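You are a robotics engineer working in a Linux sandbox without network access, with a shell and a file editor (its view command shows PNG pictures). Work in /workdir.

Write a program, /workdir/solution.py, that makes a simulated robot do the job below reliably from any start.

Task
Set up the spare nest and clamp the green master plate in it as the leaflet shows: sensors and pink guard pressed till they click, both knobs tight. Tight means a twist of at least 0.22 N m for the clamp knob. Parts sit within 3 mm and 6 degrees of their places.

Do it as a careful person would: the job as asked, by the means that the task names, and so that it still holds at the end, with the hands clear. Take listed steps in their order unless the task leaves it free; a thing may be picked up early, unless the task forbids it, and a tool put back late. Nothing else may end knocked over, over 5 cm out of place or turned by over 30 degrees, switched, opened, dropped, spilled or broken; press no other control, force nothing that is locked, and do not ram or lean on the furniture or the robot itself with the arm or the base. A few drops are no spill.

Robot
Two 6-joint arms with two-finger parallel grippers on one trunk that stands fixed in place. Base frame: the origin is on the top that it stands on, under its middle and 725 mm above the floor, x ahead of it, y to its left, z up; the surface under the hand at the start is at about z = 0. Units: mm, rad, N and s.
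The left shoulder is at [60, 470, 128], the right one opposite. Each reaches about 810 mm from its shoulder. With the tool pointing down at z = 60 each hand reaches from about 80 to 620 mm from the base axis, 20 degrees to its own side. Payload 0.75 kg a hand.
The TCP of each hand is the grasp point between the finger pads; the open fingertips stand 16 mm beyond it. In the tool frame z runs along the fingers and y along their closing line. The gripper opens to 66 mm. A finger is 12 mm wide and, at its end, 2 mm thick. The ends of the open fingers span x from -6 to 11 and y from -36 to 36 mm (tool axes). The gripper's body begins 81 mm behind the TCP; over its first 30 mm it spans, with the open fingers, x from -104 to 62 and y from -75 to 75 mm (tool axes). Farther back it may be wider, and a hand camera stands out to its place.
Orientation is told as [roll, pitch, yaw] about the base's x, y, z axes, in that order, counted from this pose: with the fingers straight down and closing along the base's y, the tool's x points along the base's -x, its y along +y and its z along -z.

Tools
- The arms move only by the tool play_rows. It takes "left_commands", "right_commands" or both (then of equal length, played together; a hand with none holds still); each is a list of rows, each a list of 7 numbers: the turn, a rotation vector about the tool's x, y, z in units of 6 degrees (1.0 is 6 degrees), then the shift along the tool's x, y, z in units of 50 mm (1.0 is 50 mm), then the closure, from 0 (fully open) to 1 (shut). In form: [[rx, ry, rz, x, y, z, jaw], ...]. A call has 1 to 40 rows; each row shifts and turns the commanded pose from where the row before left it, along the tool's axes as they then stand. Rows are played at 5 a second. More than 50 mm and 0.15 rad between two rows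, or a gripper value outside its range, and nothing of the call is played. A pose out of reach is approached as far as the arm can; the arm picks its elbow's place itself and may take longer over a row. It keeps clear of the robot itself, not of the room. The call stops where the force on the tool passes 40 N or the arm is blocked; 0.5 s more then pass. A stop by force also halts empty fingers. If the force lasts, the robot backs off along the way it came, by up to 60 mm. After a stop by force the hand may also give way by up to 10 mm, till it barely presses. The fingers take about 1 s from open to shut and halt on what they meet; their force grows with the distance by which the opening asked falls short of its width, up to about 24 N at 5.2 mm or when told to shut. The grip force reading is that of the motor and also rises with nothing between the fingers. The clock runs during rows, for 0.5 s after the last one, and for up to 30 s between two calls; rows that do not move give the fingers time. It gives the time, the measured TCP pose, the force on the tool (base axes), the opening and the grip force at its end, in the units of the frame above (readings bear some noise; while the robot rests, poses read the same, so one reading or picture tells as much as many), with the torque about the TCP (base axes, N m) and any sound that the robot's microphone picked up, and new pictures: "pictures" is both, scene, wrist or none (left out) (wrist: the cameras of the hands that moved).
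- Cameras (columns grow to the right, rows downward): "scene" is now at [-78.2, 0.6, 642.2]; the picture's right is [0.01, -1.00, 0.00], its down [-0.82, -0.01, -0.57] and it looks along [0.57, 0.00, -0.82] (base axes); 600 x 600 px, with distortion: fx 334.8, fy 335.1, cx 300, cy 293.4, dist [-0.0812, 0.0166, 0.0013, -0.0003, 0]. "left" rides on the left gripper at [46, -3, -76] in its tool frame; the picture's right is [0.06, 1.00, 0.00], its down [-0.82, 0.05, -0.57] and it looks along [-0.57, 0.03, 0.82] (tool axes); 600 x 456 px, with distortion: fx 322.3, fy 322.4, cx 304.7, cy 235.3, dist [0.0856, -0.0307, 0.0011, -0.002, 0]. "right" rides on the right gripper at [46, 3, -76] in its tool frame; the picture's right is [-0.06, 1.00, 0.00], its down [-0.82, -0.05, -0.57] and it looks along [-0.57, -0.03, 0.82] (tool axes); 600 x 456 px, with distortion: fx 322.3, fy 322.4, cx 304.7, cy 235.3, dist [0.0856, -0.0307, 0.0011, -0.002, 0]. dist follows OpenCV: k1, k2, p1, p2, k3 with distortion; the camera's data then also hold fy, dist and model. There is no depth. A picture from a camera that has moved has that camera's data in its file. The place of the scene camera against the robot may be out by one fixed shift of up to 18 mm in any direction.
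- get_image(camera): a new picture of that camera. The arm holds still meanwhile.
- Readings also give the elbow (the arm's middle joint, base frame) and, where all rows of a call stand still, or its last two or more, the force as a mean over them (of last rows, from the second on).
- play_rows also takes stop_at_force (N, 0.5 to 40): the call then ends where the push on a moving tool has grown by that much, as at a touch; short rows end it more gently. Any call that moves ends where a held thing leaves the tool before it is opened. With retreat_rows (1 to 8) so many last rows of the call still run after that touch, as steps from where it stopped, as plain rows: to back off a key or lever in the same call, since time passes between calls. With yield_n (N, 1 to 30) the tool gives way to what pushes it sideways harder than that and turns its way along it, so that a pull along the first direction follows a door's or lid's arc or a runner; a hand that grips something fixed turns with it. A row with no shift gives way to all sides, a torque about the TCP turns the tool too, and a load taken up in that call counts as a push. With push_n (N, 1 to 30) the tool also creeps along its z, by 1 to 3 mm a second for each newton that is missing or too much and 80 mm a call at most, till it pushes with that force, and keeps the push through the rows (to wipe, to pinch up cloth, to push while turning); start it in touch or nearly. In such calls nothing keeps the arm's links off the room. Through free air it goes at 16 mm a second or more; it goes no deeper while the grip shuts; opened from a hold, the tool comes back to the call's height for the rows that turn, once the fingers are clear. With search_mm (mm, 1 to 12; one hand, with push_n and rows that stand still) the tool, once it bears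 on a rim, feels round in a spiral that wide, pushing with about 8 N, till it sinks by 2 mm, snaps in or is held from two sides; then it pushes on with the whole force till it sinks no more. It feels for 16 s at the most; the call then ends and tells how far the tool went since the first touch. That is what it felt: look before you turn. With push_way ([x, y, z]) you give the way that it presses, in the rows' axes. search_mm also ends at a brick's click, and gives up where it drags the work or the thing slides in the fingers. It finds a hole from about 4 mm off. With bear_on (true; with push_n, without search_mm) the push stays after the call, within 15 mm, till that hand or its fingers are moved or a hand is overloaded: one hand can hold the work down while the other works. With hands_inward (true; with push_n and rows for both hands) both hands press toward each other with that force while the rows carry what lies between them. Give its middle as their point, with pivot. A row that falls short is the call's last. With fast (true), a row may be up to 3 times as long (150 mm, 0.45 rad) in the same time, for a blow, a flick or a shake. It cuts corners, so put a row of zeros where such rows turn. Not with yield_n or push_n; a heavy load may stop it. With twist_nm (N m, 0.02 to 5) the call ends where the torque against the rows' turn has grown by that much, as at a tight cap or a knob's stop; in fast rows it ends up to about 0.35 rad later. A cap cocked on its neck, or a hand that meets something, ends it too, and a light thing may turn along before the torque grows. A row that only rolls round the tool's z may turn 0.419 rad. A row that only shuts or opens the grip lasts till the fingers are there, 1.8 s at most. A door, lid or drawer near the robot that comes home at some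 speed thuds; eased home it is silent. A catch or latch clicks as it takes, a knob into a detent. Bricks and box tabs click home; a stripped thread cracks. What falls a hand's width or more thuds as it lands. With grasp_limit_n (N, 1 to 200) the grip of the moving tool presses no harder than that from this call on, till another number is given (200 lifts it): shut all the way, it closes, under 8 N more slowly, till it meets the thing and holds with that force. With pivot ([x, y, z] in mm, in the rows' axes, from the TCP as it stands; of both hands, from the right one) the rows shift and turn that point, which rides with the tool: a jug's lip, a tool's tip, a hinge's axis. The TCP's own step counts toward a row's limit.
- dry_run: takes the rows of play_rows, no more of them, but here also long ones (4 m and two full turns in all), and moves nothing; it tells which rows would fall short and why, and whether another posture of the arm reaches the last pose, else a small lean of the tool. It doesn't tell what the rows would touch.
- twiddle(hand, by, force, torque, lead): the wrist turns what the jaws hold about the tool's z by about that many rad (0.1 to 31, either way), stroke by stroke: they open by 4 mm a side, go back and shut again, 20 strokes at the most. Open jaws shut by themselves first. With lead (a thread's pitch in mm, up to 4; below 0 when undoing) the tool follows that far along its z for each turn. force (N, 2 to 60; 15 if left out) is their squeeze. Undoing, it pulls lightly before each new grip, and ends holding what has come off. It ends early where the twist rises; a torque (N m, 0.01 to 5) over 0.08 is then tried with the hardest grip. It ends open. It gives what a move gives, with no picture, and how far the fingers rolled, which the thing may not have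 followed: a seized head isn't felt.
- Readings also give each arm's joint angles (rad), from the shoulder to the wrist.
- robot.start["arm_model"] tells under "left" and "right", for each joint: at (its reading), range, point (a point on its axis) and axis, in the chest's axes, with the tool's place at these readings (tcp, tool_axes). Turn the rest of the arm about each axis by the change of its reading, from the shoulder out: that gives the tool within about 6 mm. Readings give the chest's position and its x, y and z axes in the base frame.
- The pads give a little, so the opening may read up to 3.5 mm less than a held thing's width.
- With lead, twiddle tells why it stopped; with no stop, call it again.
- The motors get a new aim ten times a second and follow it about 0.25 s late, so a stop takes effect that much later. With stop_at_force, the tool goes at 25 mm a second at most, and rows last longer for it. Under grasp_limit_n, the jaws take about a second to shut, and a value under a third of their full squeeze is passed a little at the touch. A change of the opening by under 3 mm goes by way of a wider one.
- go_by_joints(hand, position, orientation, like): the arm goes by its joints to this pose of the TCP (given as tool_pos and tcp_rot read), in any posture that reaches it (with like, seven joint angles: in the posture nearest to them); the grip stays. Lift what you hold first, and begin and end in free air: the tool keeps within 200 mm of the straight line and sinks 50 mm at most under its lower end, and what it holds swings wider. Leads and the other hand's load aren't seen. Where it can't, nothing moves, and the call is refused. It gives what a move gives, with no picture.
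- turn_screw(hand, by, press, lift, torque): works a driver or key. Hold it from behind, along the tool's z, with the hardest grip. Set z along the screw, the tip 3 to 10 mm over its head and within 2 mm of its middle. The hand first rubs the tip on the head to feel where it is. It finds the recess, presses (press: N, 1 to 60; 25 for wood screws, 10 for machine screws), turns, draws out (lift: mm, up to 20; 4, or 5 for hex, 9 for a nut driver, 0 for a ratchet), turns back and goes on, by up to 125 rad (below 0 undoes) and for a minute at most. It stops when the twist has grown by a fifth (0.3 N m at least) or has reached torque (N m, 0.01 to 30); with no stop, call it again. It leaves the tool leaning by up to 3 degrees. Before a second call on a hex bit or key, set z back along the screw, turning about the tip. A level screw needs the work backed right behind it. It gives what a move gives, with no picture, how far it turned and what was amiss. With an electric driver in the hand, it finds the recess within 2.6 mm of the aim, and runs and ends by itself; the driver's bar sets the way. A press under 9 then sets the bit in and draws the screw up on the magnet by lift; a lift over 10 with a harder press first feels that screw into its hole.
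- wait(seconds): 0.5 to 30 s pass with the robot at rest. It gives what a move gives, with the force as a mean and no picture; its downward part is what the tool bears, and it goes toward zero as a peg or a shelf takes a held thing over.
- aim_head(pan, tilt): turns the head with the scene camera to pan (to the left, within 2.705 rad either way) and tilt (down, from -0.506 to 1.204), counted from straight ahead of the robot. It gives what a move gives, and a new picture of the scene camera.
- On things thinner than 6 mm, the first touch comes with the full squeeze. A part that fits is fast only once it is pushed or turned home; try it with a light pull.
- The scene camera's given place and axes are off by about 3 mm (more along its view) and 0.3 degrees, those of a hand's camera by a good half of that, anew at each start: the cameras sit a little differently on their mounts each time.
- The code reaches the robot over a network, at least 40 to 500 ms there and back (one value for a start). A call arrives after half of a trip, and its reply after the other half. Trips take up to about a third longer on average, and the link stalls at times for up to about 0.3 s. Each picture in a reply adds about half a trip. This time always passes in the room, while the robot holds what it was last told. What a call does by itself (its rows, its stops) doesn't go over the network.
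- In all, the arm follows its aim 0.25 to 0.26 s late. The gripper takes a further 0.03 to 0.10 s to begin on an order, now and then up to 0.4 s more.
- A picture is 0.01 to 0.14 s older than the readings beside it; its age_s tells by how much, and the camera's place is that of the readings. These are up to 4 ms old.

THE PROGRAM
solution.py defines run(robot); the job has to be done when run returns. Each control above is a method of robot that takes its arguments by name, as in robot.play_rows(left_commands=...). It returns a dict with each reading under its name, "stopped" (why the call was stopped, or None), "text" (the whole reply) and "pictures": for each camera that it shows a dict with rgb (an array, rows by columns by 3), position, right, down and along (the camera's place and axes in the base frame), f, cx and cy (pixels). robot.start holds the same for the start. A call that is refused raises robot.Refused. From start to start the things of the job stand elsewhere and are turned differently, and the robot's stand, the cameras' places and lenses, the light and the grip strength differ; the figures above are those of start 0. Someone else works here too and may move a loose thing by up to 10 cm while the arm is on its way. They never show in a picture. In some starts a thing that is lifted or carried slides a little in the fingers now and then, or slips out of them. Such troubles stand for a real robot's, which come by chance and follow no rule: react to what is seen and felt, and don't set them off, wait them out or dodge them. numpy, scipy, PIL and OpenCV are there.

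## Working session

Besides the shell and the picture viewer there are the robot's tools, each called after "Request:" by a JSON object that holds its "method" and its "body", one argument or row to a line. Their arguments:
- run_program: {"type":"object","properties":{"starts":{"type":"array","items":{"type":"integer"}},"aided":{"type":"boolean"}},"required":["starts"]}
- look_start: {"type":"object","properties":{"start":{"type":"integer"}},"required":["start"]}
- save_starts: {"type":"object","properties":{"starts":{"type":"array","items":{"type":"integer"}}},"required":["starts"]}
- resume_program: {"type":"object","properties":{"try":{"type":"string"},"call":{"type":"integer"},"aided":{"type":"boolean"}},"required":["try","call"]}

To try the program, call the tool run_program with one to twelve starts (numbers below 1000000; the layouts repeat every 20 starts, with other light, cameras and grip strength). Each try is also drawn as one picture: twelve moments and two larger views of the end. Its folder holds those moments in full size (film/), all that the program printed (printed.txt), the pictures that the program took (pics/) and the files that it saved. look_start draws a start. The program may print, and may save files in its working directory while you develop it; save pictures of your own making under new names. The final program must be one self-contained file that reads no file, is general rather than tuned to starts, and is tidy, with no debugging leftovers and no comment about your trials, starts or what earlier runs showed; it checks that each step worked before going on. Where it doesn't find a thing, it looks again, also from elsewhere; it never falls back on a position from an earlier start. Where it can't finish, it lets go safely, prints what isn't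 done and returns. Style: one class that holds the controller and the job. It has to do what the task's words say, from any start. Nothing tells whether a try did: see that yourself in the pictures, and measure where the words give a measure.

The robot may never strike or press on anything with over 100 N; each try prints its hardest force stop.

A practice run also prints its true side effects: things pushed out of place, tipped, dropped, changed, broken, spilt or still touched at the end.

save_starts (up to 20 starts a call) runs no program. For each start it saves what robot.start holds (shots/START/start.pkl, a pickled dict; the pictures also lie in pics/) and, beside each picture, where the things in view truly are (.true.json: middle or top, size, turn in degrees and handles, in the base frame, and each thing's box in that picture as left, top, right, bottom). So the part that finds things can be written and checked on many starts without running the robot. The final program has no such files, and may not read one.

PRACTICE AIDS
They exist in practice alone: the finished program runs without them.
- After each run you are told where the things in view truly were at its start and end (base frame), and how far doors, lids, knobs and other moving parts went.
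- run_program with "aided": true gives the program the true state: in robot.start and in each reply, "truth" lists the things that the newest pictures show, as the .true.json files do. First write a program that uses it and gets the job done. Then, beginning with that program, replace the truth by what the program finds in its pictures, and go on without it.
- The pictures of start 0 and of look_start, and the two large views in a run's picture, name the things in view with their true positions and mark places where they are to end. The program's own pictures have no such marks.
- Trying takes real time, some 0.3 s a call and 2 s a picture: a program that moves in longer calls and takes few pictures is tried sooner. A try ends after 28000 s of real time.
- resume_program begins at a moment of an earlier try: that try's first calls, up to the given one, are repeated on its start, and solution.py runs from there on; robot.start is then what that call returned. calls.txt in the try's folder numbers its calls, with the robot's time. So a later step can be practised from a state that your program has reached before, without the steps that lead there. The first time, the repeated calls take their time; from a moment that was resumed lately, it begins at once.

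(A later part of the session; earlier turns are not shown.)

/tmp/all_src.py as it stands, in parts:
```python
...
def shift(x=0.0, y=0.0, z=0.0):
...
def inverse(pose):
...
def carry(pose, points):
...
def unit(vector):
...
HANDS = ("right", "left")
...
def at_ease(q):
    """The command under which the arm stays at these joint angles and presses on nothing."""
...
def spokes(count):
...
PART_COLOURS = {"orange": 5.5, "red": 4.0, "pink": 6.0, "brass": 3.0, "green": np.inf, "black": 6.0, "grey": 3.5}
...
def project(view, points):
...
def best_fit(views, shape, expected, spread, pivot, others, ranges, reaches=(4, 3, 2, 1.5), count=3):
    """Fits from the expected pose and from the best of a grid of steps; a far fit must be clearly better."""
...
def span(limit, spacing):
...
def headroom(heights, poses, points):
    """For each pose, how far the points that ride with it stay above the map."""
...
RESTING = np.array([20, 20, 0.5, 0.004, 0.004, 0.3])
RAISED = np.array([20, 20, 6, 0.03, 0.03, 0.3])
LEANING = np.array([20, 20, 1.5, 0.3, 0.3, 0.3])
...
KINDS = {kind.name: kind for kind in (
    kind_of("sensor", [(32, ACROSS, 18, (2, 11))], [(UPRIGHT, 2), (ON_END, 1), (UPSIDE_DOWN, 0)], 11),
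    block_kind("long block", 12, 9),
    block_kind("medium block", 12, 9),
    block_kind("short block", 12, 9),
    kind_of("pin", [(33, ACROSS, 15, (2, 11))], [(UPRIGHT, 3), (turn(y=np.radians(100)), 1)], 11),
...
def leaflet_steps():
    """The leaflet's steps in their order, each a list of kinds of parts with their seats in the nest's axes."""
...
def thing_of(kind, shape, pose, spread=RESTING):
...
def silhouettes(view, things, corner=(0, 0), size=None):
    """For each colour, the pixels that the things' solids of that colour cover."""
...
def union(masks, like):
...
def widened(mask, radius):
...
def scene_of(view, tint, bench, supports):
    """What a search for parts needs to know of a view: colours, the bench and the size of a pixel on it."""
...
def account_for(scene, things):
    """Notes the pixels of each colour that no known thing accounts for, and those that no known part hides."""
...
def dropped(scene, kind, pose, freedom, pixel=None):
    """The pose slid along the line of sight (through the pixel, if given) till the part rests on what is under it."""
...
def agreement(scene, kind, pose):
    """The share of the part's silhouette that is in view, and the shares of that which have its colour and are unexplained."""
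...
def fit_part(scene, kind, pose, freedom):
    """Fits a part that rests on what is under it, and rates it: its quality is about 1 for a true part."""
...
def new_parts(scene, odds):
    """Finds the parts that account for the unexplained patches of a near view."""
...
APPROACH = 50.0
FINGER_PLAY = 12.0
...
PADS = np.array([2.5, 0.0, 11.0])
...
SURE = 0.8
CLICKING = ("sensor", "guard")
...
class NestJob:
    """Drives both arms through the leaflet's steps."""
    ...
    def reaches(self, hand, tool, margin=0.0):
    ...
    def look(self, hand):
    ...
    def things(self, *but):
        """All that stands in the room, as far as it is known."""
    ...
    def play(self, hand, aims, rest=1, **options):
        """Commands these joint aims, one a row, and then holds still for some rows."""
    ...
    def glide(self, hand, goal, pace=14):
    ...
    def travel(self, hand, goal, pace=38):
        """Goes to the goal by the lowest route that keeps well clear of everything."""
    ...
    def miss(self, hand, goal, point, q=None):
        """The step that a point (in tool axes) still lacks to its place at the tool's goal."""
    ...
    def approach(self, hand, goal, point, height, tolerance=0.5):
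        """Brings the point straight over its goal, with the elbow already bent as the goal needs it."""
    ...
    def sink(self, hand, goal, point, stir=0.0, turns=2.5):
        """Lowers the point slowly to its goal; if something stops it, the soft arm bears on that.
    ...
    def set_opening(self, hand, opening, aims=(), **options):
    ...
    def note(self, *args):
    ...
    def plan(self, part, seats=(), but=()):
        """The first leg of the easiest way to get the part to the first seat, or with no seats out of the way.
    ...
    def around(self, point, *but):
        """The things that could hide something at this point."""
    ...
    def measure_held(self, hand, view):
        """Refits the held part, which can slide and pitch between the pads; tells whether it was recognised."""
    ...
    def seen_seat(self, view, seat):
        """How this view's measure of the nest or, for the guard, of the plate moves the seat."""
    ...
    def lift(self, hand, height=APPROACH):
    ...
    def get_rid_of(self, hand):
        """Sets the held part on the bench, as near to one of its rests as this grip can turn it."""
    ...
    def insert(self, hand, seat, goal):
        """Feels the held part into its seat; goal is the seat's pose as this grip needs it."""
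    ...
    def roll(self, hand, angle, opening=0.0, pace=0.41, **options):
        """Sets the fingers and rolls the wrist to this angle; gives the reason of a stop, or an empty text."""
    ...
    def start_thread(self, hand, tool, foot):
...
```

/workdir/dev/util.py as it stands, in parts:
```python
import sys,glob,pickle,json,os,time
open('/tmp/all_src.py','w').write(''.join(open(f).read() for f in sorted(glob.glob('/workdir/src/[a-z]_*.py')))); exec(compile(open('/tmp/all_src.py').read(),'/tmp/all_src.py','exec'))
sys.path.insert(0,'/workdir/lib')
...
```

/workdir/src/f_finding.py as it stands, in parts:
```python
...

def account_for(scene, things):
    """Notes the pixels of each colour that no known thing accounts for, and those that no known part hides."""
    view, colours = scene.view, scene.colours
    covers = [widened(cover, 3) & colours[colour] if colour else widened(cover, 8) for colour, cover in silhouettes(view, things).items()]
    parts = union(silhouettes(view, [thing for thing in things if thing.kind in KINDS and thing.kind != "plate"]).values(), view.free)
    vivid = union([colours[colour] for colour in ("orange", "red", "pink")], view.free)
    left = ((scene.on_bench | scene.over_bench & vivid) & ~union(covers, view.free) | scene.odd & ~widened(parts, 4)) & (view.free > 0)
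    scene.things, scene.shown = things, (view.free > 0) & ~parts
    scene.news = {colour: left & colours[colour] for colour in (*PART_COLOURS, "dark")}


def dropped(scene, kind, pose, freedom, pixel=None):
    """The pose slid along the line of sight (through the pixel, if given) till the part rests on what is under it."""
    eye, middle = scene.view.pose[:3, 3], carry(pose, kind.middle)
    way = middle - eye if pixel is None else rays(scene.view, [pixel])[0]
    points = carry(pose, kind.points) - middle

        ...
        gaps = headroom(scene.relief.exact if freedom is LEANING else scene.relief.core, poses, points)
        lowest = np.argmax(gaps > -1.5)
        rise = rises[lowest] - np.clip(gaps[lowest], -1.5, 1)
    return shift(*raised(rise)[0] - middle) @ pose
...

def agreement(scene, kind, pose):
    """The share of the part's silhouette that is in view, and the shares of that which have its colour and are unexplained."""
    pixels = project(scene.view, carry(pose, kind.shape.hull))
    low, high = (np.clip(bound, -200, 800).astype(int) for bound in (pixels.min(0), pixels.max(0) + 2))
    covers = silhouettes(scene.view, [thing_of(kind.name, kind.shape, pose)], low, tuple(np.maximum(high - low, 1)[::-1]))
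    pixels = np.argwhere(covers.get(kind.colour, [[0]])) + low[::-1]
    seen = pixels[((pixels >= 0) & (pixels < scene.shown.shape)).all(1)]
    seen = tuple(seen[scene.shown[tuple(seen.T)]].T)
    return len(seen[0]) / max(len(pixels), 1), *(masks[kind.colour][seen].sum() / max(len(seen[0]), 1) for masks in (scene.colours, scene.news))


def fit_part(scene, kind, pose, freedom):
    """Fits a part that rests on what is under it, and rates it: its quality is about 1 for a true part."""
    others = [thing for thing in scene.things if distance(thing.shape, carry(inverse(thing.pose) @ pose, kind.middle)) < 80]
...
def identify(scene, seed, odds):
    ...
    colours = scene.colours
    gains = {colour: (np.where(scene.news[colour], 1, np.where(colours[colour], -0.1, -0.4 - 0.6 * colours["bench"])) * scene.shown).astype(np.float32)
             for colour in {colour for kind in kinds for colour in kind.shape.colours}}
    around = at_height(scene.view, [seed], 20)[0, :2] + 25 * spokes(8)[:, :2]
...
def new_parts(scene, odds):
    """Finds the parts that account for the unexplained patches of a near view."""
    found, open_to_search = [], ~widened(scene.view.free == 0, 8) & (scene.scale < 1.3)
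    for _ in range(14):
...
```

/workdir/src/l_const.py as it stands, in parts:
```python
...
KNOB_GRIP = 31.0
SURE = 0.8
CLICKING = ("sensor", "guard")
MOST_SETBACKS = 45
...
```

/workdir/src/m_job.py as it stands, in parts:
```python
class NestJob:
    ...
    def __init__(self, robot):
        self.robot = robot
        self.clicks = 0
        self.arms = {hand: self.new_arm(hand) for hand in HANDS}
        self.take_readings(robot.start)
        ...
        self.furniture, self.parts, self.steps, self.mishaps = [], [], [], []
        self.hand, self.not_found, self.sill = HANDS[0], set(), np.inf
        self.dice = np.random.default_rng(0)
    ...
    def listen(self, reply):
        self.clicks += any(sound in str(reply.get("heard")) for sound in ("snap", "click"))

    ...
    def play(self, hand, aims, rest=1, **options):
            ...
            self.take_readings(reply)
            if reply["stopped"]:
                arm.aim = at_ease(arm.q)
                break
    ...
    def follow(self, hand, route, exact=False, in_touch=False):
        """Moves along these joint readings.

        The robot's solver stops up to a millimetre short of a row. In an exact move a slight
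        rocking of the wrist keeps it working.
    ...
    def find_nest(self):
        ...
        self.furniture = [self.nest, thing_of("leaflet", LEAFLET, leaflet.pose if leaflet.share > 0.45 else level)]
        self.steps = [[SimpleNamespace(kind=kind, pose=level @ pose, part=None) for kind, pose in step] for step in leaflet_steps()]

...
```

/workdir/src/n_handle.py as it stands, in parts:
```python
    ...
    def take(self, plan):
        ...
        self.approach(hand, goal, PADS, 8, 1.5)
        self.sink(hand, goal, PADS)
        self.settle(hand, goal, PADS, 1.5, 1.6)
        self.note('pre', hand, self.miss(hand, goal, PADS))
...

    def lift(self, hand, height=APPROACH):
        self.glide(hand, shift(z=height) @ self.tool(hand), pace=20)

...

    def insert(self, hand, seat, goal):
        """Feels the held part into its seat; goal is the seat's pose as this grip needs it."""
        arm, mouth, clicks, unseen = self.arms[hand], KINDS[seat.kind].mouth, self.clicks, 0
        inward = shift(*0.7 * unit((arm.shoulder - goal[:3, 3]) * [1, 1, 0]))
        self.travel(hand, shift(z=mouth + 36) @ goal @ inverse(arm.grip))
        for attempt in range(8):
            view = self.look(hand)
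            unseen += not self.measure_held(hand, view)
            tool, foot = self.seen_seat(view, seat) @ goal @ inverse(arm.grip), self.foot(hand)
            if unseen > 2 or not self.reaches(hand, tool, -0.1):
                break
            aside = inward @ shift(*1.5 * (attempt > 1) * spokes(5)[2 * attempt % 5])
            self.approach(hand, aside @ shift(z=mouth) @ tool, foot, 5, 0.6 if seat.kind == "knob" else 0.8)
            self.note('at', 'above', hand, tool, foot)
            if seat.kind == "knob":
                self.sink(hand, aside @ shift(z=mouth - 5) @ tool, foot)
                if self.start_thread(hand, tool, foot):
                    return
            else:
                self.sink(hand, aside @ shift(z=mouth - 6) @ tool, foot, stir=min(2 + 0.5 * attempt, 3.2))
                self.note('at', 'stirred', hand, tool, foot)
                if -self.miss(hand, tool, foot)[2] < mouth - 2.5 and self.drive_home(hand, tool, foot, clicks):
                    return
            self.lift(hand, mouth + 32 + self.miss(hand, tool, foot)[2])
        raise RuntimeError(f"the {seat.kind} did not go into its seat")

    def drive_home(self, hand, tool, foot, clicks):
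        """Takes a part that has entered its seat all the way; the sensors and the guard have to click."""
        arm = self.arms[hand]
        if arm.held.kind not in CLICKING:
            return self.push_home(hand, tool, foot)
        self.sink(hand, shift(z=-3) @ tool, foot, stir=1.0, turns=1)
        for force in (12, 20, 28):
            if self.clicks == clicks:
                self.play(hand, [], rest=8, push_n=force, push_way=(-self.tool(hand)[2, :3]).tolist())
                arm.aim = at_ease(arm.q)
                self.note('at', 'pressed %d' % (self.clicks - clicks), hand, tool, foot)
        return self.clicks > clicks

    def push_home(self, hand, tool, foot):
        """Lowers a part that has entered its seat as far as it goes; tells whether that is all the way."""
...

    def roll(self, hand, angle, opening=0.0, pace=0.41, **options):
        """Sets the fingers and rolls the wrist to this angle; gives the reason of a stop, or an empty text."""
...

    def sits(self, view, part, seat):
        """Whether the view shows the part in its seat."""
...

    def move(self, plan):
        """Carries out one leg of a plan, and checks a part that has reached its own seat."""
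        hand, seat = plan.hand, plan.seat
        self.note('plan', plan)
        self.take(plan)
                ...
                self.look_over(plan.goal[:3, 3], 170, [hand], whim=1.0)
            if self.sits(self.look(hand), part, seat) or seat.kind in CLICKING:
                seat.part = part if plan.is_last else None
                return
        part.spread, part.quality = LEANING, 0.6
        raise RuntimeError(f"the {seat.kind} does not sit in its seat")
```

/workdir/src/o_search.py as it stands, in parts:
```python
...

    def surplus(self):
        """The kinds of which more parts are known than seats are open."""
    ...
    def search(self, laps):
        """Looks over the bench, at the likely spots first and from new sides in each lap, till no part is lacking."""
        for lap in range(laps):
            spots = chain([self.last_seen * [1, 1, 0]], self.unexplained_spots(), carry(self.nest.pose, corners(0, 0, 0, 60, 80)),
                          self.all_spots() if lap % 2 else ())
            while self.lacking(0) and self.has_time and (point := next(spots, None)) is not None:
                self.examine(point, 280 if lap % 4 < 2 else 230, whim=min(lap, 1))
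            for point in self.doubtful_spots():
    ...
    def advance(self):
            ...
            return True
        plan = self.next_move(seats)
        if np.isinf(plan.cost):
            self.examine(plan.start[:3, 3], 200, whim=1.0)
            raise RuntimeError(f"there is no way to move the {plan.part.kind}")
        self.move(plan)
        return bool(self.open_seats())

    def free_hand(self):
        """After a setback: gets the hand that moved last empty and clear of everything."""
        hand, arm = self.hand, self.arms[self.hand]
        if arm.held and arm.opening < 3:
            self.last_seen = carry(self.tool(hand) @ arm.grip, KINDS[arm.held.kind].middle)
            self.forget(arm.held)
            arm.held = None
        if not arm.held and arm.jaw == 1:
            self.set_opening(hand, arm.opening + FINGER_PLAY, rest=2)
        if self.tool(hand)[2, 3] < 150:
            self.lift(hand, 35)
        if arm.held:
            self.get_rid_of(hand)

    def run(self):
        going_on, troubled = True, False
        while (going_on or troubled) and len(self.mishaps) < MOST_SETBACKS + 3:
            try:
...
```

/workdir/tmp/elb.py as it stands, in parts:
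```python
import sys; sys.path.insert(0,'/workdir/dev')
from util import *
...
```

```bash
cd /workdir && cp -r src tmp/src_020 && cat dev/ed.py && cat > tmp/e1.py <<'E'
import sys; sys.path.insert(0,'/workdir/dev')
from ed import *
sub('m_job','''        if reply["stopped"]:
            raise RuntimeError(f"the {hand} arm was stopped: {reply['stopped']}")''','''        if reply["stopped"] and not (in_touch and "force" in reply["stopped"]):
            raise RuntimeError(f"the {hand} arm was stopped: {reply['stopped']}")''')
sub('m_job','''        """Moves along these joint readings.

''','''        """Moves along these joint readings; in touch with the work, as far as that lets it.

''')
sub('m_job','''        self.clicks = 0
''','''        self.has_clicked = self.is_caught = False
''')
sub('m_job','''        self.clicks += any(''','''        self.has_clicked |= any(''')
sub('m_job','''self.hand, self.not_found, self.sill = HANDS[0], set(), np.inf''','''self.hand, self.not_found, self.second_looks, self.sill = HANDS[0], set(), 0, np.inf''')
sub('n_handle','''    def lift(self, hand, height=APPROACH):
        self.glide(hand, shift(z=height) @ self.tool(hand), pace=20)''','''    def lift(self, hand, height=APPROACH, pace=20):
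        self.glide(hand, shift(z=height) @ self.tool(hand), pace)''')
between('n_handle','''    def insert(self''','''    def roll(self''','''    def insert(self, hand, seat, goal):
        """Feels the held part into its seat; goal is the seat's pose as this grip needs it.

        A part that bears on the rim drifts aside as the arm presses, so each try aims against the last drift.
        """
        arm, mouth, doubts = self.arms[hand], KINDS[seat.kind].mouth, 0
        drift = unit(goal[:2, 3] - arm.shoulder[:2])
        self.travel(hand, shift(z=mouth + 36) @ goal @ inverse(arm.grip))
        for attempt in range(8):
            view = self.look(hand)
            doubts += not self.measure_held(hand, view)
            tool, foot = self.seen_seat(view, seat) @ goal @ inverse(arm.grip), self.foot(hand)
            if doubts > 2 or not self.reaches(hand, tool, -0.1):
                break
            aside = shift(*1.5 * (attempt > 1) * spokes(5)[2 * attempt % 5, :2] - 0.7 * drift)
            self.approach(hand, aside @ shift(z=mouth) @ tool, foot, 5, 0.6 if seat.kind == "knob" else 0.8)
            self.note('at', 'above', hand, tool, foot)
            if seat.kind == "knob":
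                self.sink(hand, aside @ shift(z=mouth - 5) @ tool, foot)
                if self.start_thread(hand, tool, foot):
                    return
            else:
                self.sink(hand, aside @ shift(z=mouth - 6) @ tool, foot, stir=min(2 + 0.5 * attempt, 3.2))
                self.note('at', 'stirred', hand, tool, foot)
                offset = -self.miss(hand, aside @ tool, foot)
                if offset[2] > mouth - 2.5:
                    drift = np.clip(offset[:2], -3.5, 3.5)
                elif (self.press_home if seat.kind in CLICKING else self.slide_home)(hand, tool, foot):
                    return
                else:
                    doubts += 1.5 * (seat.kind in CLICKING)
            self.lift(hand, mouth + 32 + self.miss(hand, tool, foot)[2])
        arm.held.quality = DOUBTFUL
        raise RuntimeError(f"the {seat.kind} did not go into its seat")

    def press_home(self, hand, tool, foot):
        """Presses a part that has entered its seat, harder each time; tells whether it has clicked."""
        arm = self.arms[hand]
        self.sink(hand, shift(z=-3) @ tool, foot, stir=1.0, turns=1)
        for force in (12, 20, 28):
            if not self.has_clicked and np.hypot(*self.miss(hand, tool, foot)[:2]) < 8:
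                self.play(hand, [], rest=8, push_n=force, push_way=(-self.tool(hand)[2, :3]).tolist())
                arm.aim = at_ease(arm.q)
                self.note('at', 'pressed %d' % self.has_clicked, hand, tool, foot)
        return self.has_clicked

    def slide_home(self, hand, tool, foot):
        """Lowers a part that has entered its seat as far as it goes; tells whether it can be let go there."""
        stalls = 0
        while stalls < 2:
            height = -self.miss(hand, tool, foot)[2]
            if height > 30 and not stalls:
                self.sink(hand, shift(z=height - 16) @ tool, foot, stir=1.0, turns=1)
            else:
                self.sink(hand, shift(z=max(height - 14, -3)) @ tool, foot, stir=1.0 + stalls, turns=1 + stalls)
            self.note('at', 'pushed', hand, tool, foot)
            lower = -self.miss(hand, tool, foot)[2]
            stalls += lower > height - 5
            if lower < (2.0, 4.5, 7.0)[stalls]:
                return True
        return False

''')
sub('n_handle','''        hand, seat = plan.hand, plan.seat
''','''        hand, seat, self.has_clicked = plan.hand, plan.seat, False
''')
sub('n_handle','''part.spread, part.quality = LEANING, 0.6''','''part.spread, part.quality = LEANING, DOUBTFUL''')
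sub('l_const','''SURE = 0.8
''','''SURE, DOUBTFUL = 0.8, 0.6
''')
sub('o_search','''        plan = self.next_move(seats)
        if np.isinf(plan.cost):''','''        plan = self.next_move(seats)
        self.second_looks = (self.second_looks + 1) % 3 if plan.part.quality <= SURE and plan.part.kind != "plate" else 0
        if self.second_looks:
            plan.part.range = np.inf
            self.examine(carry(plan.part.pose, KINDS[plan.part.kind].middle), 190, whim=1.0)
            return True
        if np.isinf(plan.cost):''')
between('o_search','''    def free_hand(self''','''    def run(self''','''    def free_hand(self):
        """After a setback: gets the hand that moved last empty and clear. What cannot be lifted is let go."""
        hand, arm = self.hand, self.arms[self.hand]
        if arm.held and (arm.opening < 3 or self.is_caught):
            self.last_seen = carry(self.tool(hand) @ arm.grip, KINDS[arm.held.kind].middle)
            self.forget(arm.held)
            arm.held = None
        if not arm.held and (arm.jaw == 1 or self.is_caught):
            self.set_opening(hand, arm.opening + FINGER_PLAY, rest=4)
        self.is_caught = True
        if self.tool(hand)[2, 3] < 150:
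            self.lift(hand, 35, pace=5)
        self.is_caught = False
        if arm.held:
            self.get_rid_of(hand)

''')
sub('f_finding','''        lowest = np.argmax(gaps > -1.5)
''','''        hidden = np.cumsum(headroom(scene.relief.core, poses[::-1], np.zeros((1, 3))) < 0)[::-1] > 0
        lowest = np.argmax((gaps > -1.5) & ~hidden)
''')
E
python tmp/e1.py && grep -n "clicks\|push_home\|drive_home" src/*.py dev/*.py
```

```text
def sub(f, a, b):
    p='/workdir/src/'+f+'.py' if '/' not in f else '/workdir/'+f; s=open(p).read()
    assert s.count(a)==1, (f, s.count(a), a[:60]); open(p,'w').write(s.replace(a,b))
def between(f, a, b, new):
    p='/workdir/src/'+f+'.py' if '/' not in f else '/workdir/'+f; s=open(p).read()
    assert s.count(a)==1, (f, s.count(a), a[:60]); i=s.index(a); k=s.index(b,i) if b else len(s); open(p,'w').write(s[:i]+new+s[k:])
```

```bash
cd /workdir && cat > tmp/e2.py <<'E'
import sys; sys.path.insert(0,'/workdir/dev')
from ed import *
sub('n_handle','''        self.sink(hand, goal, PADS)
''','''        if self.sink(hand, goal, PADS)["stopped"]:
            raise RuntimeError(f"the fingers met something beside the {part.kind}")
''')
between('n_handle','''    def sits(self''','''    def move(self''','''    def measure_seated(self, view, part, seat, rise=4):
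        """Refits a part that is thought to be in this seat, or up to so much higher."""
        kind, expected = KINDS[part.kind], self.seen_seat(view, seat) @ part.pose
        middle, tilts = carry(expected, kind.middle), 0.004 if kind.name == "plate" else 0.03
        fit = best_fit([view], part.shape, expected, [1, 1, rise / 2, tilts, tilts, 0.02], middle, self.around(middle, part),
                       (span(2, 1), span(2, 1), np.arange(-4, rise + 1), 0, 0, 0))
        self.note('sits', view, part, fit)
        fit.is_home = (fit.share > 0.55 * kind.clarity and fit.count > 15 and np.linalg.norm(fit.step[:2]) < 2.8
                       and -3.5 < fit.step[2] < 2.5 and np.linalg.norm(fit.step[3:5]) < 0.06)
        return fit

''')
sub('n_handle','''if self.sits(self.look(hand), part, seat) or seat.kind in CLICKING:''','''if self.measure_seated(self.look(hand), part, seat).is_home or seat.kind in CLICKING:''')
sub('n_handle','''        drift = unit(goal[:2, 3] - arm.shoulder[:2])
''','''        drift, seat.is_tried = unit(goal[:2, 3] - arm.shoulder[:2]), True
''')
sub('m_job','''SimpleNamespace(kind=kind, pose=level @ pose, part=None) for kind, pose in step] for step in leaflet_steps()]''',
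'''SimpleNamespace(kind=kind, pose=level @ pose, part=None, is_tried=False) for kind, pose in step]
                      for step in leaflet_steps()]''')
sub('o_search','''    def surplus(self):''','''    def look_into(self, seat):
        """Looks whether a part that the hand has lost is in its seat."""
        kind = KINDS[seat.kind]
        hand, part = self.look_over(carry(seat.pose, kind.middle), 170, whim=1.0), thing_of(kind.name, kind.shape, seat.pose, RAISED)
        fit = hand and self.measure_seated(self.look(hand), part, seat, rise=10)
        if fit and fit.share > 0.75 * kind.clarity and fit.count > 28:
            part.pose = fit.pose
            self.parts.append(part)
            if fit.is_home and kind.name != "knob" and (self.has_clicked or kind.name not in CLICKING):
                seat.part = part

    def surplus(self):''')
sub('o_search','''        for lap in range(laps):
''','''        for lap in range(laps):
            for seat in self.open_seats():
                if seat.is_tried and seat.kind in self.lacking(0) and not self.in_the_way(seat):
                    self.look_into(seat)
''')
E
python tmp/e2.py; cat tmp/lk.py; cat dev/dry.py
```

```text
exec(open('/workdir/dev/util.py').read())
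def looks(d):
    L=calls(d); f=open(d+'/looks.pkl','rb'); out=[]
    while True:
        try: n,hand,pose,tool,op,nest,parts,held=pickle.load(f)
        except EOFError: break
        p=dict(L[n][2]['pictures'][hand]); p['rgb']=cv2.imread(p['file'])[...,::-1]
        v=view_of(p,pose); mask_fingers(v,tool,op)
        out.append(SimpleNamespace(n=n,hand=hand,view=v,tool=tool,opening=op,nest=nest,parts=parts,held=held))
    return out
exec(open('/workdir/dev/util.py').read()); exec(open('/workdir/dev/aid.py').read())
NAMES={'orange sensor':'sensor','nest pin':'pin','guide post':'post','clamp pillar':'pillar','clamp finger':'finger','brass collar':'collar','clamp knob':'knob','pink boss guard':'guard','long rest block':'long block','medium rest block':'medium block','short rest block':'short block'}
W=[0]
class R(Fake):
    def play_rows(s,**k):
        o=Fake.play_rows(s,**k)
        for h in HANDS:
            if s.j.arms[h].jaw==1 and h+'_commands' not in k or k.get(h+'_commands',[[0]*7])[-1][6]==1: o[h+'_grip_width']=W[0]-1
        if 'push_n' in k: o['heard']=['snap']
        o['stopped']='torque' if 'twist_nm' in k else None; o['time_s']=s.rows*.2+s.n*.6; s.last=o
        return o
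def setup(i):
    r=R(i); r.j=j=Exp(r); j.snap=lambda:0; j.find_nest(); j.find_furniture()
    for h in HANDS: j.arms[h].tint=np.zeros(3)
    off=j.nest.pose@shift(-400,0 if i==4 else -50); j.true=[]
    for t in truth(i):
        if t['name'] in NAMES:
            k=KINDS[NAMES[t['name']]]; c=t['centre']; z=c[2]-k.middle[2]; sz=t['size']
            yaw=np.radians(t['yaw'])
            p=off@shift(c[0],c[1],z if z>2 else 0)@turn(z=yaw)
            if t['tilt']>3:
                p=off@shift(*c)@turn(z=yaw)@turn(y=np.radians(t['tilt']))@shift(*-k.middle)
                f=open(f'/workdir/runs/018_start{i}/looks.pkl','rb'); best=None
                try:
                    while 1:
                        r_=pickle.load(f)
                        for kk,pp in r_[6]:
                            pp=j.nest.pose@inverse(r_[5])@pp
                            if kk==k.name and np.linalg.norm(carry(pp,k.middle)-carry(p,k.middle))<12: best=pp
                except EOFError: pass
                print('tilted',k.name,p[:3,2],best is not None and best[:3,2])
                if best is not None: p=best
            j.true.append(thing_of(k.name,k.shape,p))
    return j,r
if __name__=='__main__':
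  real=fit_shape,best_fit
  for i in map(int,sys.argv[1:]):
    os.makedirs(f'/tmp/dry{i}',exist_ok=True); os.chdir(f'/tmp/dry{i}'); os.system('rm -f *'); fit_shape,best_fit=real
    j,r=setup(i); j.parts+=j.true; MOST_SETBACKS=4
    while j.lacking(0):
        k=sorted(j.lacking(0))[0]; s=max(j.free_spots(relief_of(j.things())),key=lambda s:s[1]+(s[0][1]<-90)*40)[0]; j.parts.append(thing_of(k,SHAPES[k],shift(*s)))
    j.observe=lambda *a,**k:0; j.look=lambda h:SimpleNamespace(pose=j.tool(h))
    def fit_shape(views,shape,expected,*a,**k): return SimpleNamespace(pose=expected,share=1.,count=100,step=np.zeros(6))
    best_fit=fit_shape; dbg_draw=lambda *a:0
    _t=j.take
    def take(p): W[0]=p.grasp.width; j.log('  first %.1f'%p.first_cost,'SKEW %.1f'%p.skew*bool(p.skew),'TIGHT'*int(p.first_cost>8)); _t(p)
    j.take=take
    t0=time.time(); j.run(); print(i,'calls',r.n,'rows',r.rows,'cpu %.0f'%(time.time()-t0),'moves',open('notes.txt').read().count('PLAN'),flush=True)
```

```bash
cd /workdir && cat > tmp/t1.py <<'E'
exec(open('/workdir/tmp/lk.py').read())
# 1: observe with the new 'dropped' on the pictures after the loss; 2: seat check there
for run,n0,n1,kind in (('020_start110',588,640,'collar'),('020_start117',702,745,'knob')):
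    for l in looks('/workdir/runs/'+run):
        if n0<=l.n<=n1:
            j=job(run,n0); seat=[s for s in j.open_seats() if s.kind==kind][0]
            k=KINDS[kind]; part=thing_of(kind,k.shape,seat.pose,RAISED); fit=j.measure_seated(l.view,part,seat,10)
            old=list(j.parts); j.observe(l.hand,l.view,True)
            print(run,l.n,'range %.0f'%np.linalg.norm(l.view.pose[:3,3]-seat.pose[:3,3]),'seat fit %.2f %d'%(fit.share/k.clarity,fit.count),fit.step[:3],[(p.kind,p.pose[:3,3].round(),round(p.quality,2)) for p in j.parts if not any(p is o for o in old)])
E
python tmp/t1.py
```

```text
020_start110 590 range 223 seat fit 1.07 61 [-0.05 -1.28  0.21] []
020_start110 594 range 205 seat fit 1.05 59 [ 0.39 -0.78  1.01] []
020_start110 596 range 253 seat fit 1.05 23 [ 0.18 -0.77  1.02] []
020_start110 598 range 199 seat fit 1.08 57 [ 0.06 -1.51  1.37] []
020_start110 601 range 344 seat fit 0.00 0 [0. 0. 0.] []
020_start110 603 range 381 seat fit 1.00 53 [-0.17 -0.01  0.83] []
020_start110 606 range 220 seat fit 1.07 61 [-0.17 -0.75  1.3 ] []
020_start110 610 range 212 seat fit 1.10 58 [ 0.14 -1.17 -1.22] []
020_start110 612 range 208 seat fit 0.99 56 [ 0.19 -0.8   1.12] []
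020_start110 614 range 204 seat fit 1.08 59 [ 0.33 -0.66  1.11] []
020_start110 617 range 230 seat fit 0.00 0 [0. 0. 0.] []
020_start110 619 range 240 seat fit 0.00 0 [0. 0. 0.] []
020_start110 622 range 204 seat fit 1.08 60 [-0.14 -0.59  1.57] []
020_start110 624 range 282 seat fit 0.84 20 [-0.21 -0.36  1.57] []
020_start110 626 range 207 seat fit 0.00 0 [0. 0. 0.] []
020_start110 629 range 339 seat fit 0.98 38 [ 0.11  0.03 -0.92] []
020_start110 632 range 341 seat fit 0.00 0 [0. 0. 0.] []
020_start110 634 range 217 seat fit 0.00 0 [0. 0. 0.] []
020_start110 637 range 382 seat fit 1.02 54 [0.11 0.11 0.9 ] []
020_start110 640 range 240 seat fit 0.00 0 [0. 0. 0.] []
020_start117 703 range 218 seat fit 1.04 88 [-0.08  0.59  5.02] []
020_start117 707 range 233 seat fit 0.00 0 [0. 0. 0.] []
020_start117 709 range 188 seat fit 0.99 76 [-0.04  0.06  6.3 ] []
020_start117 712 range 335 seat fit 0.00 0 [0. 0. 0.] []
020_start117 714 range 377 seat fit 1.06 92 [-0.15 -0.    3.37] []
020_start117 717 range 219 seat fit 0.96 84 [-0.46  0.02  4.37] []
020_start117 721 range 248 seat fit 0.89 33 [ 0.18 -0.22  4.63] []
020_start117 723 range 192 seat fit 0.93 63 [-0.12  0.32  4.68] []
020_start117 726 range 223 seat fit 0.00 0 [0. 0. 0.] []
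020_start117 728 range 254 seat fit 0.00 0 [0. 0. 0.] []
020_start117 731 range 202 seat fit 0.93 47 [0.39 0.86 7.23] []
020_start117 733 range 261 seat fit 1.05 96 [-0.02  0.45  4.7 ] [('knob', array([ 492., -101.,   45.]), 0.65)]
020_start117 735 range 137 seat fit 0.79 53 [-0.38 -0.64  6.86] []
020_start117 737 range 215 seat fit 0.84 74 [-0.65  0.09  4.76] []
020_start117 741 range 234 seat fit 0.00 0 [0. 0. 0.] []
020_start117 743 range 187 seat fit 0.96 74 [-0.13 -0.12  5.95] []
```

```bash
cd /workdir && cat > tmp/t2.py <<'E'
exec(open('/workdir/tmp/lk.py').read())
import collections
# false positives of the seat check: open seats of the current step in any view with an empty hand
R=collections.defaultdict(list)
for run in sys.argv[1:]:
    LL=looks('/workdir/runs/'+run); S=[k for k,_ in states(run)]
    for l in LL:
        if l.held or l.n not in S or l.n<40: continue
        j=job(run,l.n)
        seats=next(filter(None,([s for s in st if not s.part] for st in j.steps)),[])
        for seat in seats:
            k=KINDS[seat.kind]; part=thing_of(k.name,k.shape,seat.pose,RAISED); fit=j.measure_seated(l.view,part,seat,10)
            if fit.count>8: R[k.name].append((round(fit.share/k.clarity,2),fit.count))
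for k,v in R.items(): print(k,sorted(v)[::-1][:6])
E
python tmp/t2.py 020_start100 020_start102 020_start109 020_start111 020_start113 020_start119
```

```text
medium block [(0.52, 10), (0.37, 12), (0.34, 10), (0.28, 14), (0.27, 15), (0.26, 17)]
long block [(0.22, 9)]
pin [(0.4, 42), (0.39, 45), (0.34, 36)]
post [(0.99, 21), (0.8, 12), (0.79, 16), (0.66, 11), (0.34, 23), (0.29, 14)]
plate [(0.13, 31), (0.13, 29), (0.11, 25), (0.11, 24), (0.11, 23), (0.09, 21)]
finger [(1.04, 44), (0.98, 48), (0.92, 48), (0.82, 40), (0.8, 48), (0.78, 47)]
collar [(0.69, 25), (0.66, 36), (0.65, 23), (0.64, 35), (0.61, 33), (0.41, 17)]
knob [(0.54, 43), (0.45, 36), (0.4, 31), (0.4, 30), (0.34, 26), (0.34, 26)]
pillar [(0.21, 15)]
```

```bash
cd /workdir && cat > tmp/t3.py <<'E'
exec(open('/workdir/tmp/lk.py').read())
ims=[]
for run,n0,ns,kind in (('020_start110',588,(590,594),'collar'),('020_start117',702,(703,709),'knob')):
    for l in looks('/workdir/runs/'+run):
        if l.n in ns:
            j=job(run,n0); seat=[s for s in j.open_seats() if s.kind==kind][0]; k=KINDS[kind]
            sc=scene_of(l.view,j.arms[l.hand].tint,j.bench,j.supports()); account_for(sc,j.things())
            new_parts.log.clear(); new_parts(sc,{s.kind:1 for s in j.open_seats()}); print(l.n,new_parts.log,project(l.view,seat.pose[None,:3,3]))
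            print(agreement(sc,k,seat.pose), dropped(sc,k,seat.pose,RESTING)[:3,3],seat.pose[:3,3])
            im=l.view.rgb[...,::-1].astype('u1').copy(); im[sc.news[k.colour]]=(0,255,255); ims.append(im[::-1,::-1].copy())
tile(ims,2)
E
python tmp/t3.py
```

```text
590 [(array([307, 211]), None)] [[304.03 217.16]]
(0.13423517169614985, np.float64(0.7984496124031008), np.float64(0.7984496124031008)) [418.23 -84.55  69.  ] [418.23 -84.55  69.  ]
594 [(array([357, 140]), None)] [[356.74 150.73]]
(0.06636500754147813, np.float64(0.8636363636363636), np.float64(0.8636363636363636)) [418.23 -84.55  69.  ] [418.23 -84.55  69.  ]
703 [(array([338, 224]), 'knob q0.59 in0.69')] [[334.62 186.41]]
(0.459985315712188, np.float64(0.960095770151636), np.float64(0.3950518754988029)) [429.96 -83.2   75.  ] [428.95 -81.92  78.  ]
709 [] [[292.85 100.79]]
(0.34260832625318605, np.float64(1.0), np.float64(0.13019218846869188)) [429.99 -81.18  73.  ] [428.95 -81.92  78.  ]
```

```bash
cd /workdir && cat > tmp/e3.py <<'E'
import sys; sys.path.insert(0,'/workdir/dev')
from ed import *
between('f_finding','''def account_for(''','''def dropped(''','''def account_for(scene, things):
    """Notes the pixels of each colour that no known thing accounts for, and how high the known parts stand in each pixel."""
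    view, colours = scene.view, scene.colours
    covers = [widened(cover, 3) & colours[colour] if colour else widened(cover, 8) for colour, cover in silhouettes(view, things).items()]
    tops = np.zeros_like(view.free)
    for part in (thing for thing in things if thing.kind in KINDS and thing.kind != "plate"):
        covered = union(silhouettes(view, [part]).values(), tops)
        tops[covered] = np.maximum(tops[covered], carry(part.pose, part.shape.hull)[:, 2].max())
    vivid = union([colours[colour] for colour in ("orange", "red", "pink")], tops)
    left = ((scene.on_bench | scene.over_bench & vivid) & ~union(covers, tops) | scene.odd & ~widened(tops > 0, 4)) & (view.free > 0)
    scene.things, scene.tops = things, np.where(view.free > 0, tops, np.inf)
    scene.news = {colour: left & colours[colour] for colour in (*PART_COLOURS, "dark")}


''')
between('f_finding','''def agreement(''','''def fit_part(''','''def agreement(scene, kind, pose):
    """The share of the part's silhouette that is in view, and the shares of that which have its colour and are unexplained."""
    hull = carry(pose, kind.shape.hull)
    pixels = project(scene.view, hull)
    low, high = (np.clip(bound, -200, 800).astype(int) for bound in (pixels.min(0), pixels.max(0) + 2))
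    covers = silhouettes(scene.view, [thing_of(kind.name, kind.shape, pose)], low, tuple(np.maximum(high - low, 1)[::-1]))
    pixels = np.argwhere(covers.get(kind.colour, [[0]])) + low[::-1]
    seen = pixels[((pixels >= 0) & (pixels < scene.tops.shape)).all(1)]
    seen = tuple(seen[scene.tops[tuple(seen.T)] < max(hull[:, 2].min(), 0) + 4].T)
    return len(seen[0]) / max(len(pixels), 1), *(masks[kind.colour][seen].sum() / max(len(seen[0]), 1) for masks in (scene.colours, scene.news))


''')
sub('f_finding','''    gains = {colour: (np.where(scene.news[colour], 1, np.where(colours[colour], -0.1, -0.4 - 0.6 * colours["bench"])) * scene.shown).astype(np.float32)
''','''    gains = {colour: np.where(scene.news[colour], 1, np.where(colours[colour], -0.1, -0.4 - 0.6 * colours["bench"]) * (scene.tops == 0)).astype(np.float32)
''')
sub('n_handle','''    def measure_seated(self, view, part, seat, rise=4):
        """Refits a part that is thought to be in this seat, or up to so much higher."""
        kind, expected''','''    def measure_seated(self, hand, part, seat, rise=4):
        """Refits a part that is thought to be in this seat, or up to so much higher."""
        view = self.look(hand)
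        kind, expected''')
sub('n_handle','''        self.note('sits', view, part, fit)
''','''        scene = scene_of(view, self.arms[hand].tint, self.bench, [])
        account_for(scene, self.things(part))
        fit.share *= min(agreement(scene, kind, fit.pose)[1] + 0.45, 1)
        self.note('sits', view, part, fit)
''')
sub('n_handle','self.measure_seated(self.look(hand), part, seat)','self.measure_seated(hand, part, seat)')
sub('o_search','self.measure_seated(self.look(hand), part, seat, rise=10)','self.measure_seated(hand, part, seat, rise=10)')
E
python tmp/e3.py; grep -n "shown" src/[f-z]*.py; cat > tmp/t2.py <<'E'
exec(open('/workdir/tmp/lk.py').read())
import collections
R=collections.defaultdict(list); P=collections.defaultdict(list)
_ag=agreement; last=[0]
def agreement(*a): last[0]=r=_ag(*a); return r
for run in sys.argv[1:]:
    LL=looks('/workdir/runs/'+run); S=[k for k,_ in states(run)]; done=set()
    for l in LL:
        if l.held or l.n not in S or l.n<40: continue
        j=job(run,l.n); j.look=lambda h:l.view
        for i,s in enumerate([s for st in j.steps for s in st]):
            if s.part and i not in done:
                done.add(i); fit=j.measure_seated(l.hand,s.part,s); P[s.kind].append((round(float(last[0][1]),2),round(last[0][0],2),bool(fit.is_home)))
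        seats=next(filter(None,([s for s in st if not s.part] for st in j.steps)),[])
        for seat in seats:
            if j.in_the_way(seat): continue
            k=KINDS[seat.kind]; part=thing_of(k.name,k.shape,seat.pose,RAISED); fit=j.measure_seated(l.hand,part,seat,10)
            if fit.count>8: R[k.name].append((round(float(fit.share/k.clarity),2),fit.count))
for k,v in R.items(): print('empty',k,sorted(v)[::-1][:5])
for k,v in P.items(): print('full',k,sorted(v)[:4],sum(not x[2] for x in v))
E
(python tmp/t2.py 020_start100 020_start102 020_start109 020_start111 > tmp/o1 &  python tmp/t2.py 020_start113 020_start119 020_start104 020_start105 > tmp/o2; wait); cat tmp/o1 tmp/o2
```

```text
Still running in the background as job /tmp/bash_jobs.1000/56311ae2bf51 (pid 3176).bash:  3184 Killed                     python tmp/t2.py 020_start113 020_start119 020_start104 020_start105 > tmp/o2
```

```bash
cd /workdir && kill -- -$(cat /tmp/bash_jobs.1000/56311ae2bf51/pid); cat tmp/o1; sed -i 's/; out=\[\]$//; s/        out.append(SimpleNamespace(\(.*\)))$/        yield SimpleNamespace(\1)/; /    return out/d' tmp/lk.py; sed -i 's/def looks(d):/def looks(d,keep=lambda n:True):/; s/        except EOFError: break/        except EOFError: break\n        if not keep(n): continue/' tmp/lk.py; cat tmp/lk.py; ls -la runs/020_start100/*.pkl
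```

```text
exec(open('/workdir/dev/util.py').read())
def looks(d,keep=lambda n:True):
    L=calls(d); f=open(d+'/looks.pkl','rb')
    while True:
        try: n,hand,pose,tool,op,nest,parts,held=pickle.load(f)
        except EOFError: break
        if not keep(n): continue
        p=dict(L[n][2]['pictures'][hand]); p['rgb']=cv2.imread(p['file'])[...,::-1]
        v=view_of(p,pose); mask_fingers(v,tool,op)
        yield SimpleNamespace(n=n,hand=hand,view=v,tool=tool,opening=op,nest=nest,parts=parts,held=held)
-rw-r--r-- 1 agent agent  2434777 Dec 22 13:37 runs/020_start100/calls.pkl
-rw-r--r-- 1 agent agent   474250 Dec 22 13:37 runs/020_start100/looks.pkl
-rw-r--r-- 1 agent agent 18295317 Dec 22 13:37 runs/020_start100/states.pkl
```

```bash
cd /workdir && cat >> dev/util.py <<'E'
def jobs(d):
    for k,S in states(d):
        j=NestJob.__new__(NestJob); vars(j).update(S); j.n=k
        yield j
E
python - <<'E'
s=open('/workdir/tmp/t2.py').read()
s=s.replace("LL=looks('/workdir/runs/'+run); S=[k for k,_ in states(run)]; done=set()","S={j.n:j for j in jobs(run)}; LL=looks('/workdir/runs/'+run,lambda n:n in S); done=set()").replace("j=job(run,l.n)","j=S[l.n]")
open('/workdir/tmp/t2.py','w').write(s)
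E
export OMP_NUM_THREADS=1 OPENBLAS_NUM_THREADS=1; (timeout 300 python tmp/t2.py 020_start100 020_start102 020_start109 020_start111 > tmp/o1 &  timeout 300 python tmp/t2.py 020_start113 020_start119 020_start104 020_start105 > tmp/o2; wait); cat tmp/o1 tmp/o2
```

```text
empty medium block [(0.52, 10), (0.37, 12), (0.34, 10), (0.27, 15), (0.26, 17)]
empty long block [(0.22, 9)]
empty pin [(0.4, 42), (0.34, 36)]
empty post [(0.34, 23), (0.28, 19), (0.28, 14), (0.26, 16)]
empty plate [(0.06, 29), (0.05, 25), (0.04, 21)]
empty finger [(0.47, 44), (0.39, 47), (0.37, 40), (0.36, 48), (0.34, 39)]
empty collar [(0.3, 36), (0.29, 35), (0.29, 23), (0.18, 17), (0.18, 17)]
empty knob [(0.27, 36), (0.24, 43), (0.24, 30), (0.21, 26), (0.08, 10)]
empty pillar [(0.1, 15)]
full sensor [(0.95, 1.0, True), (0.97, 1.0, True), (0.97, 1.0, True), (0.98, 1.0, True)] 0
full short block [(1.0, 0.74, True), (1.0, 0.83, True), (1.0, 0.86, True), (1.0, 1.0, True)] 0
full medium block [(1.0, 1.0, True), (1.0, 1.0, True), (1.0, 1.0, True), (1.0, 1.0, True)] 0
full long block [(1.0, 0.86, True), (1.0, 0.92, True), (1.0, 0.98, True), (1.0, 1.0, True)] 0
full pin [(0.97, 1.0, True), (0.98, 1.0, True), (0.98, 1.0, True), (0.98, 1.0, True)] 0
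full post [(0.99, 1.0, True), (1.0, 0.87, True), (1.0, 0.93, True), (1.0, 0.94, True)] 0
full pillar [(0.52, 1.0, True), (0.61, 1.0, True), (0.69, 1.0, True), (0.75, 1.0, True)] 0
full plate [(0.87, 0.33, True), (0.88, 0.34, True), (0.89, 0.34, True), (0.89, 0.35, True)] 0
full finger [(0.87, 1.0, True), (0.88, 1.0, True), (0.89, 1.0, True), (0.89, 1.0, True)] 0
full collar [(0.71, 1.0, True), (0.72, 1.0, True), (0.72, 1.0, True), (0.73, 1.0, True)] 0
full knob [(0.94, 1.0, True), (0.95, 1.0, True), (0.95, 1.0, True), (0.95, 1.0, True)] 0
empty medium block [(0.39, 12), (0.31, 9), (0.28, 14), (0.25, 10), (0.22, 12)]
empty pin [(0.39, 45)]
empty post [(0.33, 23), (0.29, 14), (0.28, 15), (0.26, 15)]
empty plate [(0.11, 53), (0.06, 31), (0.05, 25), (0.05, 24)]
empty finger [(0.44, 48), (0.42, 48), (0.42, 32), (0.4, 46), (0.33, 44)]
empty collar [(0.33, 39), (0.31, 25), (0.28, 33), (0.28, 33), (0.15, 14)]
empty knob [(0.3, 38), (0.26, 31), (0.26, 31), (0.21, 26)]
empty sensor [(0.18, 25), (0.17, 17)]
empty pillar [(0.12, 9)]
empty short block [(0.4, 17)]
full sensor [(0.96, 1.0, True), (0.97, 1.0, True), (0.97, 1.0, True), (0.98, 1.0, False)] 1
full short block [(1.0, 0.75, True), (1.0, 0.82, True), (1.0, 1.0, True), (1.0, 1.0, True)] 0
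full medium block [(1.0, 1.0, True), (1.0, 1.0, True), (1.0, 1.0, True), (1.0, 1.0, True)] 0
full long block [(1.0, 0.64, True), (1.0, 0.8, True), (1.0, 0.99, True), (1.0, 1.0, True)] 0
full pin [(0.77, 0.24, True), (0.98, 1.0, True), (0.98, 1.0, True), (0.98, 1.0, True)] 0
full post [(0.99, 1.0, True), (1.0, 0.77, True), (1.0, 0.93, True), (1.0, 0.95, True)] 0
full pillar [(0.51, 1.0, True), (0.66, 1.0, True), (0.68, 1.0, True), (0.72, 1.0, True)] 0
full plate [(0.76, 0.33, True), (0.88, 0.33, True), (0.89, 0.33, True), (0.93, 0.34, True)] 0
full finger [(0.89, 1.0, True), (0.89, 1.0, True), (0.9, 0.94, True), (0.9, 0.97, True)] 0
full collar [(0.71, 1.0, True), (0.71, 1.0, True), (0.72, 1.0, True), (0.72, 1.0, True)] 0
full knob [(0.93, 1.0, True), (0.93, 1.0, True), (0.95, 1.0, True), (0.95, 1.0, True)] 0
```

```bash
cd /workdir && cat > tmp/t4.py <<'E'
import sys
src=open('/workdir/tmp/lk.py').read()
u=open('/workdir/dev/util.py').read().replace('/workdir/src/',sys.argv[1]+'/').replace('/tmp/all_src.py','/tmp/all_%d.py'%len(sys.argv[1]))
exec(u); exec(src.split('\n',1)[1])
import re
for run in sorted(os.path.basename(d) for d in glob.glob('/workdir/runs/020*')):
    obs=[int(l.split()[0]) for l in open(f'/workdir/runs/{run}/notes.txt') if ' obs ' in l]
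    first=[int(l.split()[0]) for l in open(f'/workdir/runs/{run}/notes.txt') if ' PLAN ' in l][0]
    obs=[n for n in obs if n<=first][:7]
    j=job(run,1); j.parts=[p for p in j.parts if p.kind=='plate']
    for l in looks('/workdir/runs/'+run,lambda n:n in obs): j.observe(l.hand,l.view)
    for p in sorted(j.parts,key=lambda p:(p.kind,round(p.pose[0,3]))): print(run,p.kind,carry(p.pose,KINDS[p.kind].middle).round(),'%.1f'%p.quality,'t%.0f'%(np.degrees(np.arccos(abs(p.pose[2,2])))//10))
E
export OMP_NUM_THREADS=1 OPENBLAS_NUM_THREADS=1; (timeout 500 python tmp/t4.py /workdir/src > tmp/o1 &  timeout 500 python tmp/t4.py /workdir/tmp/src_020 > tmp/o2; wait); wc -l tmp/o1 tmp/o2; diff tmp/o2 tmp/o1; python tmp/t1.py | grep -v "fit 0.00" | cut -c1-170
```

```text
  224 tmp/o1
  224 tmp/o2
  448 total
Traceback (most recent call last):
  File "/workdir/tmp/t1.py", line 7, in <module>
    k=KINDS[kind]; part=thing_of(kind,k.shape,seat.pose,RAISED); fit=j.measure_seated(l.view,part,seat,10)
                                                                     ~~~~~~~~~~~~~~~~^^^^^^^^^^^^^^^^^^^^^
  File "/tmp/all_src.py", line 1617, in measure_seated
    view = self.look(hand)
  File "/tmp/all_src.py", line 1006, in look
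    arm = self.arms[hand]
          ~~~~~~~~~^^^^^^
TypeError: unhashable type: 'types.SimpleNamespace'
```

```bash
cd /workdir && sed -i 's/fit=j.measure_seated(l.view,part,seat,10)/j.look=lambda h:l.view; fit=j.measure_seated(l.hand,part,seat,10)/' tmp/t1.py && python tmp/t1.py | grep -v "fit 0.00" | cut -c1-170; grep -c "scene.shown" /tmp/all_12.py /tmp/all_20.py
```

```text
020_start110 590 range 223 seat fit 1.07 61 [-0.05 -1.28  0.21] [('collar', array([418., -86.,  69.]), 0.94)]
020_start110 594 range 205 seat fit 1.05 59 [ 0.39 -0.78  1.01] [('collar', array([418., -87.,  69.]), 0.94)]
020_start110 596 range 253 seat fit 1.05 23 [ 0.18 -0.77  1.02] []
020_start110 598 range 199 seat fit 1.08 57 [ 0.06 -1.51  1.37] [('collar', array([419., -86.,  69.]), 0.94)]
020_start110 603 range 381 seat fit 1.00 53 [-0.17 -0.01  0.83] []
020_start110 606 range 220 seat fit 1.07 61 [-0.17 -0.75  1.3 ] [('collar', array([418., -86.,  69.]), 0.94)]
020_start110 610 range 212 seat fit 1.10 58 [ 0.14 -1.17 -1.22] [('collar', array([418., -86.,  69.]), 0.94)]
020_start110 612 range 208 seat fit 0.99 56 [ 0.19 -0.8   1.12] [('collar', array([418., -86.,  69.]), 0.94)]
020_start110 614 range 204 seat fit 1.08 59 [ 0.33 -0.66  1.11] [('collar', array([418., -86.,  69.]), 0.94)]
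020_start110 622 range 204 seat fit 1.08 60 [-0.14 -0.59  1.57] [('collar', array([418., -86.,  69.]), 0.94)]
020_start110 624 range 282 seat fit 0.84 20 [-0.21 -0.36  1.57] []
020_start110 629 range 339 seat fit 0.84 38 [ 0.11  0.03 -0.92] []
020_start110 637 range 382 seat fit 1.02 54 [0.11 0.11 0.9 ] []
020_start117 703 range 218 seat fit 1.04 88 [-0.08  0.59  5.02] []
020_start117 709 range 188 seat fit 0.99 76 [-0.04  0.06  6.3 ] [('knob', array([431., -80.,  84.]), 0.94)]
020_start117 714 range 377 seat fit 1.06 92 [-0.15 -0.    3.37] []
020_start117 717 range 219 seat fit 0.96 84 [-0.46  0.02  4.37] []
020_start117 721 range 248 seat fit 0.89 33 [ 0.18 -0.22  4.63] []
020_start117 723 range 192 seat fit 0.93 63 [-0.12  0.32  4.68] []
020_start117 731 range 202 seat fit 0.93 47 [0.39 0.86 7.23] []
020_start117 733 range 261 seat fit 1.05 96 [-0.02  0.45  4.7 ] []
020_start117 735 range 137 seat fit 0.79 53 [-0.38 -0.64  6.86] []
020_start117 737 range 215 seat fit 0.84 74 [-0.65  0.09  4.76] []
020_start117 743 range 187 seat fit 0.96 74 [-0.13 -0.12  5.95] []
/tmp/all_12.py:0
/tmp/all_20.py:4
```

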